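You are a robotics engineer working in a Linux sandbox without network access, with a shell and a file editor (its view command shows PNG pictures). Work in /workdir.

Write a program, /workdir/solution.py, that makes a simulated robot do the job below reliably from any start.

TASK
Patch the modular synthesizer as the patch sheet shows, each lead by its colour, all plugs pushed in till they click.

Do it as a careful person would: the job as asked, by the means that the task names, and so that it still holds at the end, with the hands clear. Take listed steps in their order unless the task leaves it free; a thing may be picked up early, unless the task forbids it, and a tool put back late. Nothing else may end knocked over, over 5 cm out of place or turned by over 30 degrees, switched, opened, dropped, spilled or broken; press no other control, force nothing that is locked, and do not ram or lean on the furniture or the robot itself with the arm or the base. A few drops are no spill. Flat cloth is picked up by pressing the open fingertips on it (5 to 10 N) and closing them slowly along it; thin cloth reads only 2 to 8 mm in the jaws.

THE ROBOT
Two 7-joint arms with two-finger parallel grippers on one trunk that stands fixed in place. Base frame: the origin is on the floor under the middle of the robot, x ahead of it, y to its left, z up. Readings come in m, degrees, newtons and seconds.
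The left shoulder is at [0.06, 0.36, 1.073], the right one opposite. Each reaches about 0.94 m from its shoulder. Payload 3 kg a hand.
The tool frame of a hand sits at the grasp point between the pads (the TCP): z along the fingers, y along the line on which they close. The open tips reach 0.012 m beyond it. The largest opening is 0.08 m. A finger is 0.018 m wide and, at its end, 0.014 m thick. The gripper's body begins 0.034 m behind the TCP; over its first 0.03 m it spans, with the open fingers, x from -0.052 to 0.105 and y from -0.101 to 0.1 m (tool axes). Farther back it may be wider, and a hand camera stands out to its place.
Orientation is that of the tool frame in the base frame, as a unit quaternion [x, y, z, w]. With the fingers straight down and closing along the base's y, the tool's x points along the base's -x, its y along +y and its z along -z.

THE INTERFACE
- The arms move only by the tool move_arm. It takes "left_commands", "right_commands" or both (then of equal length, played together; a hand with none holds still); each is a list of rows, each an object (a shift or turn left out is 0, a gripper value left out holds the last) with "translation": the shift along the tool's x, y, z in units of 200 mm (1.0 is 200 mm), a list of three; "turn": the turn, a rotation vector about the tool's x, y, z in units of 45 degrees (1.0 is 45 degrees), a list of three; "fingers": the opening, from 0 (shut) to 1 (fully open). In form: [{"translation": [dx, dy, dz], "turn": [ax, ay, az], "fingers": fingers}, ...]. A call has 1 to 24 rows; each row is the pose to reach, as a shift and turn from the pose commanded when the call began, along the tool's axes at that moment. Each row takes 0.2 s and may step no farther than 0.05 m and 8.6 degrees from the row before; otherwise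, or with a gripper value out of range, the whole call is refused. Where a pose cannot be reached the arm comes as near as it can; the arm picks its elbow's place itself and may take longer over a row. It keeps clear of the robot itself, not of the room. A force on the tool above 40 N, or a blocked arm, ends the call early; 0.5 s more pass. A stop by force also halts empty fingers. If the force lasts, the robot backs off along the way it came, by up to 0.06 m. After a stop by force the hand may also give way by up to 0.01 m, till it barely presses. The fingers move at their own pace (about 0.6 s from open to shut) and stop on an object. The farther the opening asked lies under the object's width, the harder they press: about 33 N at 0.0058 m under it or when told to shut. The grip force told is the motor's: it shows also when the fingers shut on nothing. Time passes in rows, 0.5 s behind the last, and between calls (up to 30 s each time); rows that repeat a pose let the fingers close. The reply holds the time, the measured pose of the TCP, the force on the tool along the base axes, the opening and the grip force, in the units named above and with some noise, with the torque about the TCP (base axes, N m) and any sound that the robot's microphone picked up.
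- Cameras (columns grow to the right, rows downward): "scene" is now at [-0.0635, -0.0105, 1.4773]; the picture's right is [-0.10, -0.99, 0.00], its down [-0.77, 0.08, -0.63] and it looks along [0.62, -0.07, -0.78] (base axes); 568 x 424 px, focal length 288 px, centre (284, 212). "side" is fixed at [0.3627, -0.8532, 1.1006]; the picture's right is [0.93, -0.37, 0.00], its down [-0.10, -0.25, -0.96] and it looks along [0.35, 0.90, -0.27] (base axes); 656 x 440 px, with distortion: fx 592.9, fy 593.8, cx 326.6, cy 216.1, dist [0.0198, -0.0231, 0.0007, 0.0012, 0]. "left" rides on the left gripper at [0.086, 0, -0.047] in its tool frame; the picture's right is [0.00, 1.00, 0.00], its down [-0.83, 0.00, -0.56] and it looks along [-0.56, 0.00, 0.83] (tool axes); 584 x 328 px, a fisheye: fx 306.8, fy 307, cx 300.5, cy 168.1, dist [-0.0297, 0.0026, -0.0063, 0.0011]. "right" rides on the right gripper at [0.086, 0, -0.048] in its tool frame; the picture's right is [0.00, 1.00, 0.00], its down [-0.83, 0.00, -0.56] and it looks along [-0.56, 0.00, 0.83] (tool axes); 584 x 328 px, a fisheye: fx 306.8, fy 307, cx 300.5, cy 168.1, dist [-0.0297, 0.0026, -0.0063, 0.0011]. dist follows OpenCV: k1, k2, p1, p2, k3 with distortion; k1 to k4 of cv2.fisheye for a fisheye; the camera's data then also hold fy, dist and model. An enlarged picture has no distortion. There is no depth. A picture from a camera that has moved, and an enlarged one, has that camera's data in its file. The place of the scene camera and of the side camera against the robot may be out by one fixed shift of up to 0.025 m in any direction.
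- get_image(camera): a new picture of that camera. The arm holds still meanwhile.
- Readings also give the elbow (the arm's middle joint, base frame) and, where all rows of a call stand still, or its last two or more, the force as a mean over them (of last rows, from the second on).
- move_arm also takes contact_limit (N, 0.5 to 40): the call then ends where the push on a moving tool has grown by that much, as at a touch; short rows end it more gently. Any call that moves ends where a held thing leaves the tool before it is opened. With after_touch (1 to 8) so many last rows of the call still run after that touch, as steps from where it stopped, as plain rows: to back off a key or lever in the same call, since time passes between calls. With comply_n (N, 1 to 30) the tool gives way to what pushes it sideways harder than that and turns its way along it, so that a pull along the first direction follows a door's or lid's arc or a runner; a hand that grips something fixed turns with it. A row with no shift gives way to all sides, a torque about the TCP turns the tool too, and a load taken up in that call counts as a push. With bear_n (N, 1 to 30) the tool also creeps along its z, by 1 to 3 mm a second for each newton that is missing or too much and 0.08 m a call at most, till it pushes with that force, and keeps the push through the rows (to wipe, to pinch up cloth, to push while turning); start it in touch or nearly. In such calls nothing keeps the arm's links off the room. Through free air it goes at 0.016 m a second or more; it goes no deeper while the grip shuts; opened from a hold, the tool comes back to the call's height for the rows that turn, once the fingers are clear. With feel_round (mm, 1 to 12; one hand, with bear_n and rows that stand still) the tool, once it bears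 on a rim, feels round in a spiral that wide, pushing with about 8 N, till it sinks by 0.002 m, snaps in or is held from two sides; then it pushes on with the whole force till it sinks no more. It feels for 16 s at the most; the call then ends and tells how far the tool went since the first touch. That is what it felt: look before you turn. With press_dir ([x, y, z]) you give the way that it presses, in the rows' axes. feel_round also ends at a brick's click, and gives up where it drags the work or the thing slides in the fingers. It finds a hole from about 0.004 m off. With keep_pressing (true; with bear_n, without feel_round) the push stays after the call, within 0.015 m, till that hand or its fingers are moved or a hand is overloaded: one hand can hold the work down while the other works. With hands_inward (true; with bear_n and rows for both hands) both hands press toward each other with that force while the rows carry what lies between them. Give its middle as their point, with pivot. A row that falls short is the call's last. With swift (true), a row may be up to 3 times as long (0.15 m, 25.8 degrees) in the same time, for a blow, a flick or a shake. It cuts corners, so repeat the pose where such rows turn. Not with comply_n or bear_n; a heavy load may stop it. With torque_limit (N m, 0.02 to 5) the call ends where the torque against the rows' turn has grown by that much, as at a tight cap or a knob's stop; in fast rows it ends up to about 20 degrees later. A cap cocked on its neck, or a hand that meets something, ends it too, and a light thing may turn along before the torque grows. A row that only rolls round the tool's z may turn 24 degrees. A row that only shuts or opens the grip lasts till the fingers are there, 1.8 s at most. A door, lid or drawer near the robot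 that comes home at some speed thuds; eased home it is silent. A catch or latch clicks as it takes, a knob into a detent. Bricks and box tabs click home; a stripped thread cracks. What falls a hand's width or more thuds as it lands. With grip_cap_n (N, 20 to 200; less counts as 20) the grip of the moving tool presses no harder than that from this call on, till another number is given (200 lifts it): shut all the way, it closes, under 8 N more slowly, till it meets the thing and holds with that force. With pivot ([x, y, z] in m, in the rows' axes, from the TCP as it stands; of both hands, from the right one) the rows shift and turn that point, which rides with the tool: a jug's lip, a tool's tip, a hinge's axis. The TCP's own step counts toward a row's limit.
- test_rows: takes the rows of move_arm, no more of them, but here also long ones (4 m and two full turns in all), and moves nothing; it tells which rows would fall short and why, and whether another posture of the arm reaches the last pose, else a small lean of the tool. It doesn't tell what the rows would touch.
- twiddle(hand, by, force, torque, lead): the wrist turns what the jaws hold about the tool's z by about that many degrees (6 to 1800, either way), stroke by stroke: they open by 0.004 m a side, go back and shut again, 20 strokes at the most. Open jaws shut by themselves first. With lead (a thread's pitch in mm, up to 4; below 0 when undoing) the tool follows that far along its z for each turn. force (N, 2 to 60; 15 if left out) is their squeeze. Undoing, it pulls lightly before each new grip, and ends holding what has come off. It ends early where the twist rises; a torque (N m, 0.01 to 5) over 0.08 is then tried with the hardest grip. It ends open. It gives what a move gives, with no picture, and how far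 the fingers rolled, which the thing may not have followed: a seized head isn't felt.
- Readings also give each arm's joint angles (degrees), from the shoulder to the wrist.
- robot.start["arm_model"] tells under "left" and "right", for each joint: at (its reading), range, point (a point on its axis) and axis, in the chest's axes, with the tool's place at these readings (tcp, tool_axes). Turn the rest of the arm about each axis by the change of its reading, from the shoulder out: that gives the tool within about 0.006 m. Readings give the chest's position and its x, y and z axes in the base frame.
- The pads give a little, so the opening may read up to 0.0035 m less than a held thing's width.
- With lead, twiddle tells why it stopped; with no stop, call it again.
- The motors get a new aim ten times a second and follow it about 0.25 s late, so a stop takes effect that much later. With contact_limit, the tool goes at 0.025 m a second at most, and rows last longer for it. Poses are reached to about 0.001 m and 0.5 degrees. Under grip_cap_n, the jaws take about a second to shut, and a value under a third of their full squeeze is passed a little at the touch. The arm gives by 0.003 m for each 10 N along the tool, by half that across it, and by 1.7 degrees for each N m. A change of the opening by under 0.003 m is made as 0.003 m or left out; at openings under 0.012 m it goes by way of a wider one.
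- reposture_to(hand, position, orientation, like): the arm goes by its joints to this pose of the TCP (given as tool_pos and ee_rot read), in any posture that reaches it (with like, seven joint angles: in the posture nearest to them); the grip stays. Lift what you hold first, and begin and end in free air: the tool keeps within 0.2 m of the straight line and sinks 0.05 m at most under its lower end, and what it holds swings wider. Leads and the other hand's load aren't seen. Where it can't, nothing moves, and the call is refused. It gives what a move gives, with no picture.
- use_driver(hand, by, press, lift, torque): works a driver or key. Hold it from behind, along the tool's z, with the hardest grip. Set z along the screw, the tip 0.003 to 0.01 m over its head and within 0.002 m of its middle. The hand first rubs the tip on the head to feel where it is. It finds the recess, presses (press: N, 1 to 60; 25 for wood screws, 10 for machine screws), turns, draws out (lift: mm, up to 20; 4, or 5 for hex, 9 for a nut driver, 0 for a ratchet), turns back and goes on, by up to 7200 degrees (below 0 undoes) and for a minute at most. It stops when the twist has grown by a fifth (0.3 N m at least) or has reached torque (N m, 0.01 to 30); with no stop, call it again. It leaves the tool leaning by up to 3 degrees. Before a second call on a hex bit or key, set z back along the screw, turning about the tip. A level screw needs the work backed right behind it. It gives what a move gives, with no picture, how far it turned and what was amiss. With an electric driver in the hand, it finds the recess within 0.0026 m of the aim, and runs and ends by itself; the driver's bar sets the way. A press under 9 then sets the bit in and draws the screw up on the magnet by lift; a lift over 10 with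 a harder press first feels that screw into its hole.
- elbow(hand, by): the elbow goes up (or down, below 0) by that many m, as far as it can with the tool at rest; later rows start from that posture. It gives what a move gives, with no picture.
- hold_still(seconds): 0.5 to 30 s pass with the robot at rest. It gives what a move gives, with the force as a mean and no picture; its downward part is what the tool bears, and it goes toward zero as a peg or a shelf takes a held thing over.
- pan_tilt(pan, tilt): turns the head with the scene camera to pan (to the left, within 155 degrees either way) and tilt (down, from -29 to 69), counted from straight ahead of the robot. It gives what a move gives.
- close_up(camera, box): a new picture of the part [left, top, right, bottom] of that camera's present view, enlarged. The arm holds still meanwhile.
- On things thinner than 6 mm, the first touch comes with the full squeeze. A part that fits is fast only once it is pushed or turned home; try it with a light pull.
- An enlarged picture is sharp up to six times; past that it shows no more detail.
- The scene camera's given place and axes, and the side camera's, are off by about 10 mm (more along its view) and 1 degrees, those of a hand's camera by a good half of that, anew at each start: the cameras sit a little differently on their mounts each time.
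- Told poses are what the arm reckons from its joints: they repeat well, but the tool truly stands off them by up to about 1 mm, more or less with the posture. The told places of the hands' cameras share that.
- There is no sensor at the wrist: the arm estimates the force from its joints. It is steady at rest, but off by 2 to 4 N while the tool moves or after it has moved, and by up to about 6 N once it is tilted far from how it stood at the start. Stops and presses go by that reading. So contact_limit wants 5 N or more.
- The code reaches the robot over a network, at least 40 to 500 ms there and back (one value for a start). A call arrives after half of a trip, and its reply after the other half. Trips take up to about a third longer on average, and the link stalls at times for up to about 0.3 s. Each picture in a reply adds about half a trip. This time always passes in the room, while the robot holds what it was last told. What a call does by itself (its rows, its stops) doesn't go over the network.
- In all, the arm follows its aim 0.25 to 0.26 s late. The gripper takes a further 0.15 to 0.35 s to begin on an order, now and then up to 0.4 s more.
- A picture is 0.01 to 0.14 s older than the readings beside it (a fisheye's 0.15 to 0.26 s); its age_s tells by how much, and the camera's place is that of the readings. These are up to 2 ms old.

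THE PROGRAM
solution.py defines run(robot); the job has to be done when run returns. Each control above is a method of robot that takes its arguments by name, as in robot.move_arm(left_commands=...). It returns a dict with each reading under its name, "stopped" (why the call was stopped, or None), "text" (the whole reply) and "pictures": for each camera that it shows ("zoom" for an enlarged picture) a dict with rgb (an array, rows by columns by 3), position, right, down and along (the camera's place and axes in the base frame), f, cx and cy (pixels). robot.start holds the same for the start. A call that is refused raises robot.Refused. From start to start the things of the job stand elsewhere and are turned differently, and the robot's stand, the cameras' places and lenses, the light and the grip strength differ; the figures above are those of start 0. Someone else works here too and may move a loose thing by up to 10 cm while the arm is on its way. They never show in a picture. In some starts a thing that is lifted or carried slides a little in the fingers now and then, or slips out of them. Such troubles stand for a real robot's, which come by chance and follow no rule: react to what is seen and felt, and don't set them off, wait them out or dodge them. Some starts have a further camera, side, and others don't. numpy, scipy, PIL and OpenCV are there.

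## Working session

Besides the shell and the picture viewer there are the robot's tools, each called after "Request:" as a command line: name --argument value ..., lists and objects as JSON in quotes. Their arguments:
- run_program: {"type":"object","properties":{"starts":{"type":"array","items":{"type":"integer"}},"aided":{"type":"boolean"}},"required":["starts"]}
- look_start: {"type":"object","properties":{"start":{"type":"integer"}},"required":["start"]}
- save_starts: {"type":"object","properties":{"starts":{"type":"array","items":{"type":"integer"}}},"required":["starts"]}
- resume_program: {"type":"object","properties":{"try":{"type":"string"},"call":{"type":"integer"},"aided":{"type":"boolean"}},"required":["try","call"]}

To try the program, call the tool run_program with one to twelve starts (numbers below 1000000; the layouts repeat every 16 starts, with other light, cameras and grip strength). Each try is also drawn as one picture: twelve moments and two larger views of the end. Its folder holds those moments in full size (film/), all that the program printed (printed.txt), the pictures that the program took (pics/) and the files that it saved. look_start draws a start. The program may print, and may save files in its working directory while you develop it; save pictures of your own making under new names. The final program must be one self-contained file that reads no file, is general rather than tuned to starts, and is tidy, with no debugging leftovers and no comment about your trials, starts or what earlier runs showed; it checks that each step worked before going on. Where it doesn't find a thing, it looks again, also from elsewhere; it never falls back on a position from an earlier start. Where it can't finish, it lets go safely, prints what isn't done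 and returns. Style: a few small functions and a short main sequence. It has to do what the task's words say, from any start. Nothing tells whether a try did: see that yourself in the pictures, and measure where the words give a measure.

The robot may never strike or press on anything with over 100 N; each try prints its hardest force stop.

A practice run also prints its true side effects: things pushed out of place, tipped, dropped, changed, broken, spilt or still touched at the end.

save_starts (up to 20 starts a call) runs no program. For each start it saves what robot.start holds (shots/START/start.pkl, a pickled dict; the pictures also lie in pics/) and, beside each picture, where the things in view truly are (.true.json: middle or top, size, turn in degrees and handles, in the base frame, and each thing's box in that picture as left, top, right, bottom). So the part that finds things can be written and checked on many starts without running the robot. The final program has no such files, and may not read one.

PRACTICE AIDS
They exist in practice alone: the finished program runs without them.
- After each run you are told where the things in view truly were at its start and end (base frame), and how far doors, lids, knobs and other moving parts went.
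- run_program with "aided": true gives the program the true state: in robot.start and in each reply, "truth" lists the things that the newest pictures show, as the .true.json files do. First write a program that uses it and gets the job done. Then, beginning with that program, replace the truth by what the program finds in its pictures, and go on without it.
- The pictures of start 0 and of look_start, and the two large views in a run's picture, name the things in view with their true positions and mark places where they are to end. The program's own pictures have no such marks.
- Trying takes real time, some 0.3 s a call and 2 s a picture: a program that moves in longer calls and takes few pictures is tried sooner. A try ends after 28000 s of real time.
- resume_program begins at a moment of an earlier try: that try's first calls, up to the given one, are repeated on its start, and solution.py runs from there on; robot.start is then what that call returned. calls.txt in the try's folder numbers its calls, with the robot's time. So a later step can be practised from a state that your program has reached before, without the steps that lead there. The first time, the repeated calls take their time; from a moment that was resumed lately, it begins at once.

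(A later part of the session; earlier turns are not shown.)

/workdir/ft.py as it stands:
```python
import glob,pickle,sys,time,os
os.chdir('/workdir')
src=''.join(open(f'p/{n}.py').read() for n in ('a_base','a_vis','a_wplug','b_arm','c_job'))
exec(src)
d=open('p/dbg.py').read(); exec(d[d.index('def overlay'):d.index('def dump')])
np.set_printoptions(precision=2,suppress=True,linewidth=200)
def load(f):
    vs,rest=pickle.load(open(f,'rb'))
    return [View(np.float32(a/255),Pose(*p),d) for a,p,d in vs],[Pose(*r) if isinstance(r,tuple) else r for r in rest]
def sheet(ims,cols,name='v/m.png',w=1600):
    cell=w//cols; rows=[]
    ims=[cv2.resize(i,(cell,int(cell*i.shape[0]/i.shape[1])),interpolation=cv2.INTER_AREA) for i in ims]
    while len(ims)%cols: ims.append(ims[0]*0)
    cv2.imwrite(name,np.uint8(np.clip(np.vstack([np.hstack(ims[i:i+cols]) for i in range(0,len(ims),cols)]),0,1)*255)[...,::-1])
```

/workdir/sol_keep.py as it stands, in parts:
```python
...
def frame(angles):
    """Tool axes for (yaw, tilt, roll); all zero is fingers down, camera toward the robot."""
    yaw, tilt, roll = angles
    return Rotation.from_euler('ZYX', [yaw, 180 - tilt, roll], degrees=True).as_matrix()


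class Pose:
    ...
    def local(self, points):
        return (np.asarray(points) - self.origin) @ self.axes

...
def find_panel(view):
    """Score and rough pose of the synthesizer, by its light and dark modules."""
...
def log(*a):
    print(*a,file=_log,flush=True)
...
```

```bash
cd /workdir && cat > t10.py <<'EOF'
from ft import *
import re
rows=[]
for f in sorted(glob.glob('runs/015_start*/log.txt')):
    for l in open(f):
        m=re.match(r'\s+(ok |BAD) (\w+) t=([\d.]+) at (\[.*?\]) F (\[.*?\]) w ([\d.-]+) q (\[.*?\]) el .* (\[[^\[]*\])$',l.rstrip())
        if not m: continue
        side=1 if m.group(2)=='left' else -1; p=np.array(eval(m.group(4))); q=eval(m.group(7)); a=eval(m.group(8))
        z=frame(a)[:,2]; arm=p-0.21*z-[0.06,0.36*side,1.073]; al=arm@z
        s=np.hypot(al,np.linalg.norm(arm-al*z)-0.088)
        D=np.sqrt(0.3266**2+0.3928**2+2*0.3266*0.3928*np.cos(np.radians(q[3]-26.8)))
        rows.append((s,D,q[3]))
r=np.array(rows)
for lo in np.arange(0.4,0.74,0.03):
    k=(r[:,0]>lo)&(r[:,0]<lo+0.03)
    if k.any(): print(round(lo,2),k.sum(),np.percentile((r[k,1]-r[k,0])*1000,[0,50,100]),r[k,2].min())
# panel check in the search views
for run in ('015_start6','015_start1'):
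  for f in sorted(glob.glob(f'runs/{run}/k*_search.pkl')):
    (v,),(c,panel,sh,seated)=load(f); t=time.time(); s,p=find_panel(v)
    print(f[-15:],c,round(s,2),panel.local(p([0.19,0,0]))*1000-[190,0,0],round(p.heading-panel.heading,1),round(time.time()-t,2))
EOF
python3 t10.py
```

```text
0.4 80 [-3.62 33.17 53.46] 123.0
0.43 81 [-2.9  30.56 60.67] 121.0
0.46 180 [-3.29 28.16 58.45] 111.0
0.49 161 [-2.09  7.83 33.15] 107.0
0.52 194 [-2.63  6.91 30.92] 101.0
0.55 273 [-3.9   7.41 27.85] 93.0
0.58 222 [-0.16  5.77 28.31] 86.0
0.61 185 [-1.39  5.75 20.58] 77.0
0.64 85 [-2.19  4.23  8.87] 69.0
0.67 19 [-1.14  1.02  4.99] 54.0
0.7 29 [-2.7  -0.5   1.43] 23.0
k001_search.pkl pink 0.9 [ 4.55 -3.24  1.05] -0.7 0.96
k008_search.pkl pink 0.88 [ 3.84 -3.86  1.05] -0.7 0.74
k015_search.pkl yellow 0.89 [-1.7  -2.01  1.05] 1.3 0.8
k023_search.pkl yellow 0.88 [-0.3  -1.98  1.05] -0.7 0.76
k030_search.pkl red 0.87 [-1.95 -2.11  1.05] 1.3 0.73
k036_search.pkl red 0.86 [-0.29 -3.07  1.05] -0.7 0.74
k043_search.pkl orange 0.85 [ 4.36 -3.41  1.05] -0.7 0.72
k049_search.pkl orange 0.85 [ 3.12 -3.68  1.05] -0.7 0.74
k056_search.pkl purple 0.84 [ 3.92 -3.3   1.05] -0.7 0.76
k062_search.pkl purple 0.83 [ 3.13 -3.76  1.05] -0.7 0.74
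k072_search.pkl purple 0.82 [ 2.76 -3.38  1.05] -0.7 0.82
k082_search.pkl purple 0.65 [ 19.29 -97.28   1.05] -20.7 0.56
k001_search.pkl pink 0.91 [ 2.33 -0.9  -0.28] -0.6 0.63
k011_search.pkl pink 0.91 [ 2.36 -1.28 -0.28] -0.6 0.48
k018_search.pkl pink 0.9 [ 2.03 -1.17 -0.28] -0.6 0.44
k026_search.pkl yellow 0.88 [-1.8  -0.7  -0.28] -0.6 0.5
k032_search.pkl yellow 0.87 [-0.99 -0.8  -0.28] -0.6 0.46
k039_search.pkl red 0.85 [-1.99 -0.68 -0.28] -0.6 0.54
k045_search.pkl red 0.85 [-0.72 -1.12 -0.28] -0.6 0.51
k052_search.pkl orange 0.86 [ 2.39 -1.38 -0.28] -0.6 0.76
k058_search.pkl orange 0.86 [ 0.78 -1.81 -0.28] -0.6 0.76
k065_search.pkl purple 0.85 [ 2.06 -1.51 -0.28] -0.6 0.75
k074_search.pkl purple 0.82 [ 2.27 -1.31 -0.28] -0.6 0.74
k082_search.pkl green 0.82 [ 2.31 -1.8  -0.28] -0.6 0.73
k088_search.pkl green 0.82 [ 0.31 -2.05 -0.28] -0.6 0.8
k096_search.pkl blue 0.72 [-1.17 -1.3  -0.28] -0.6 0.78
k106_search.pkl blue 0.72 [-2.02 -1.42 -0.28] -0.6 0.7
k112_search.pkl blue 0.7 [-1.65 -1.37 -0.28] -0.6 0.73
```

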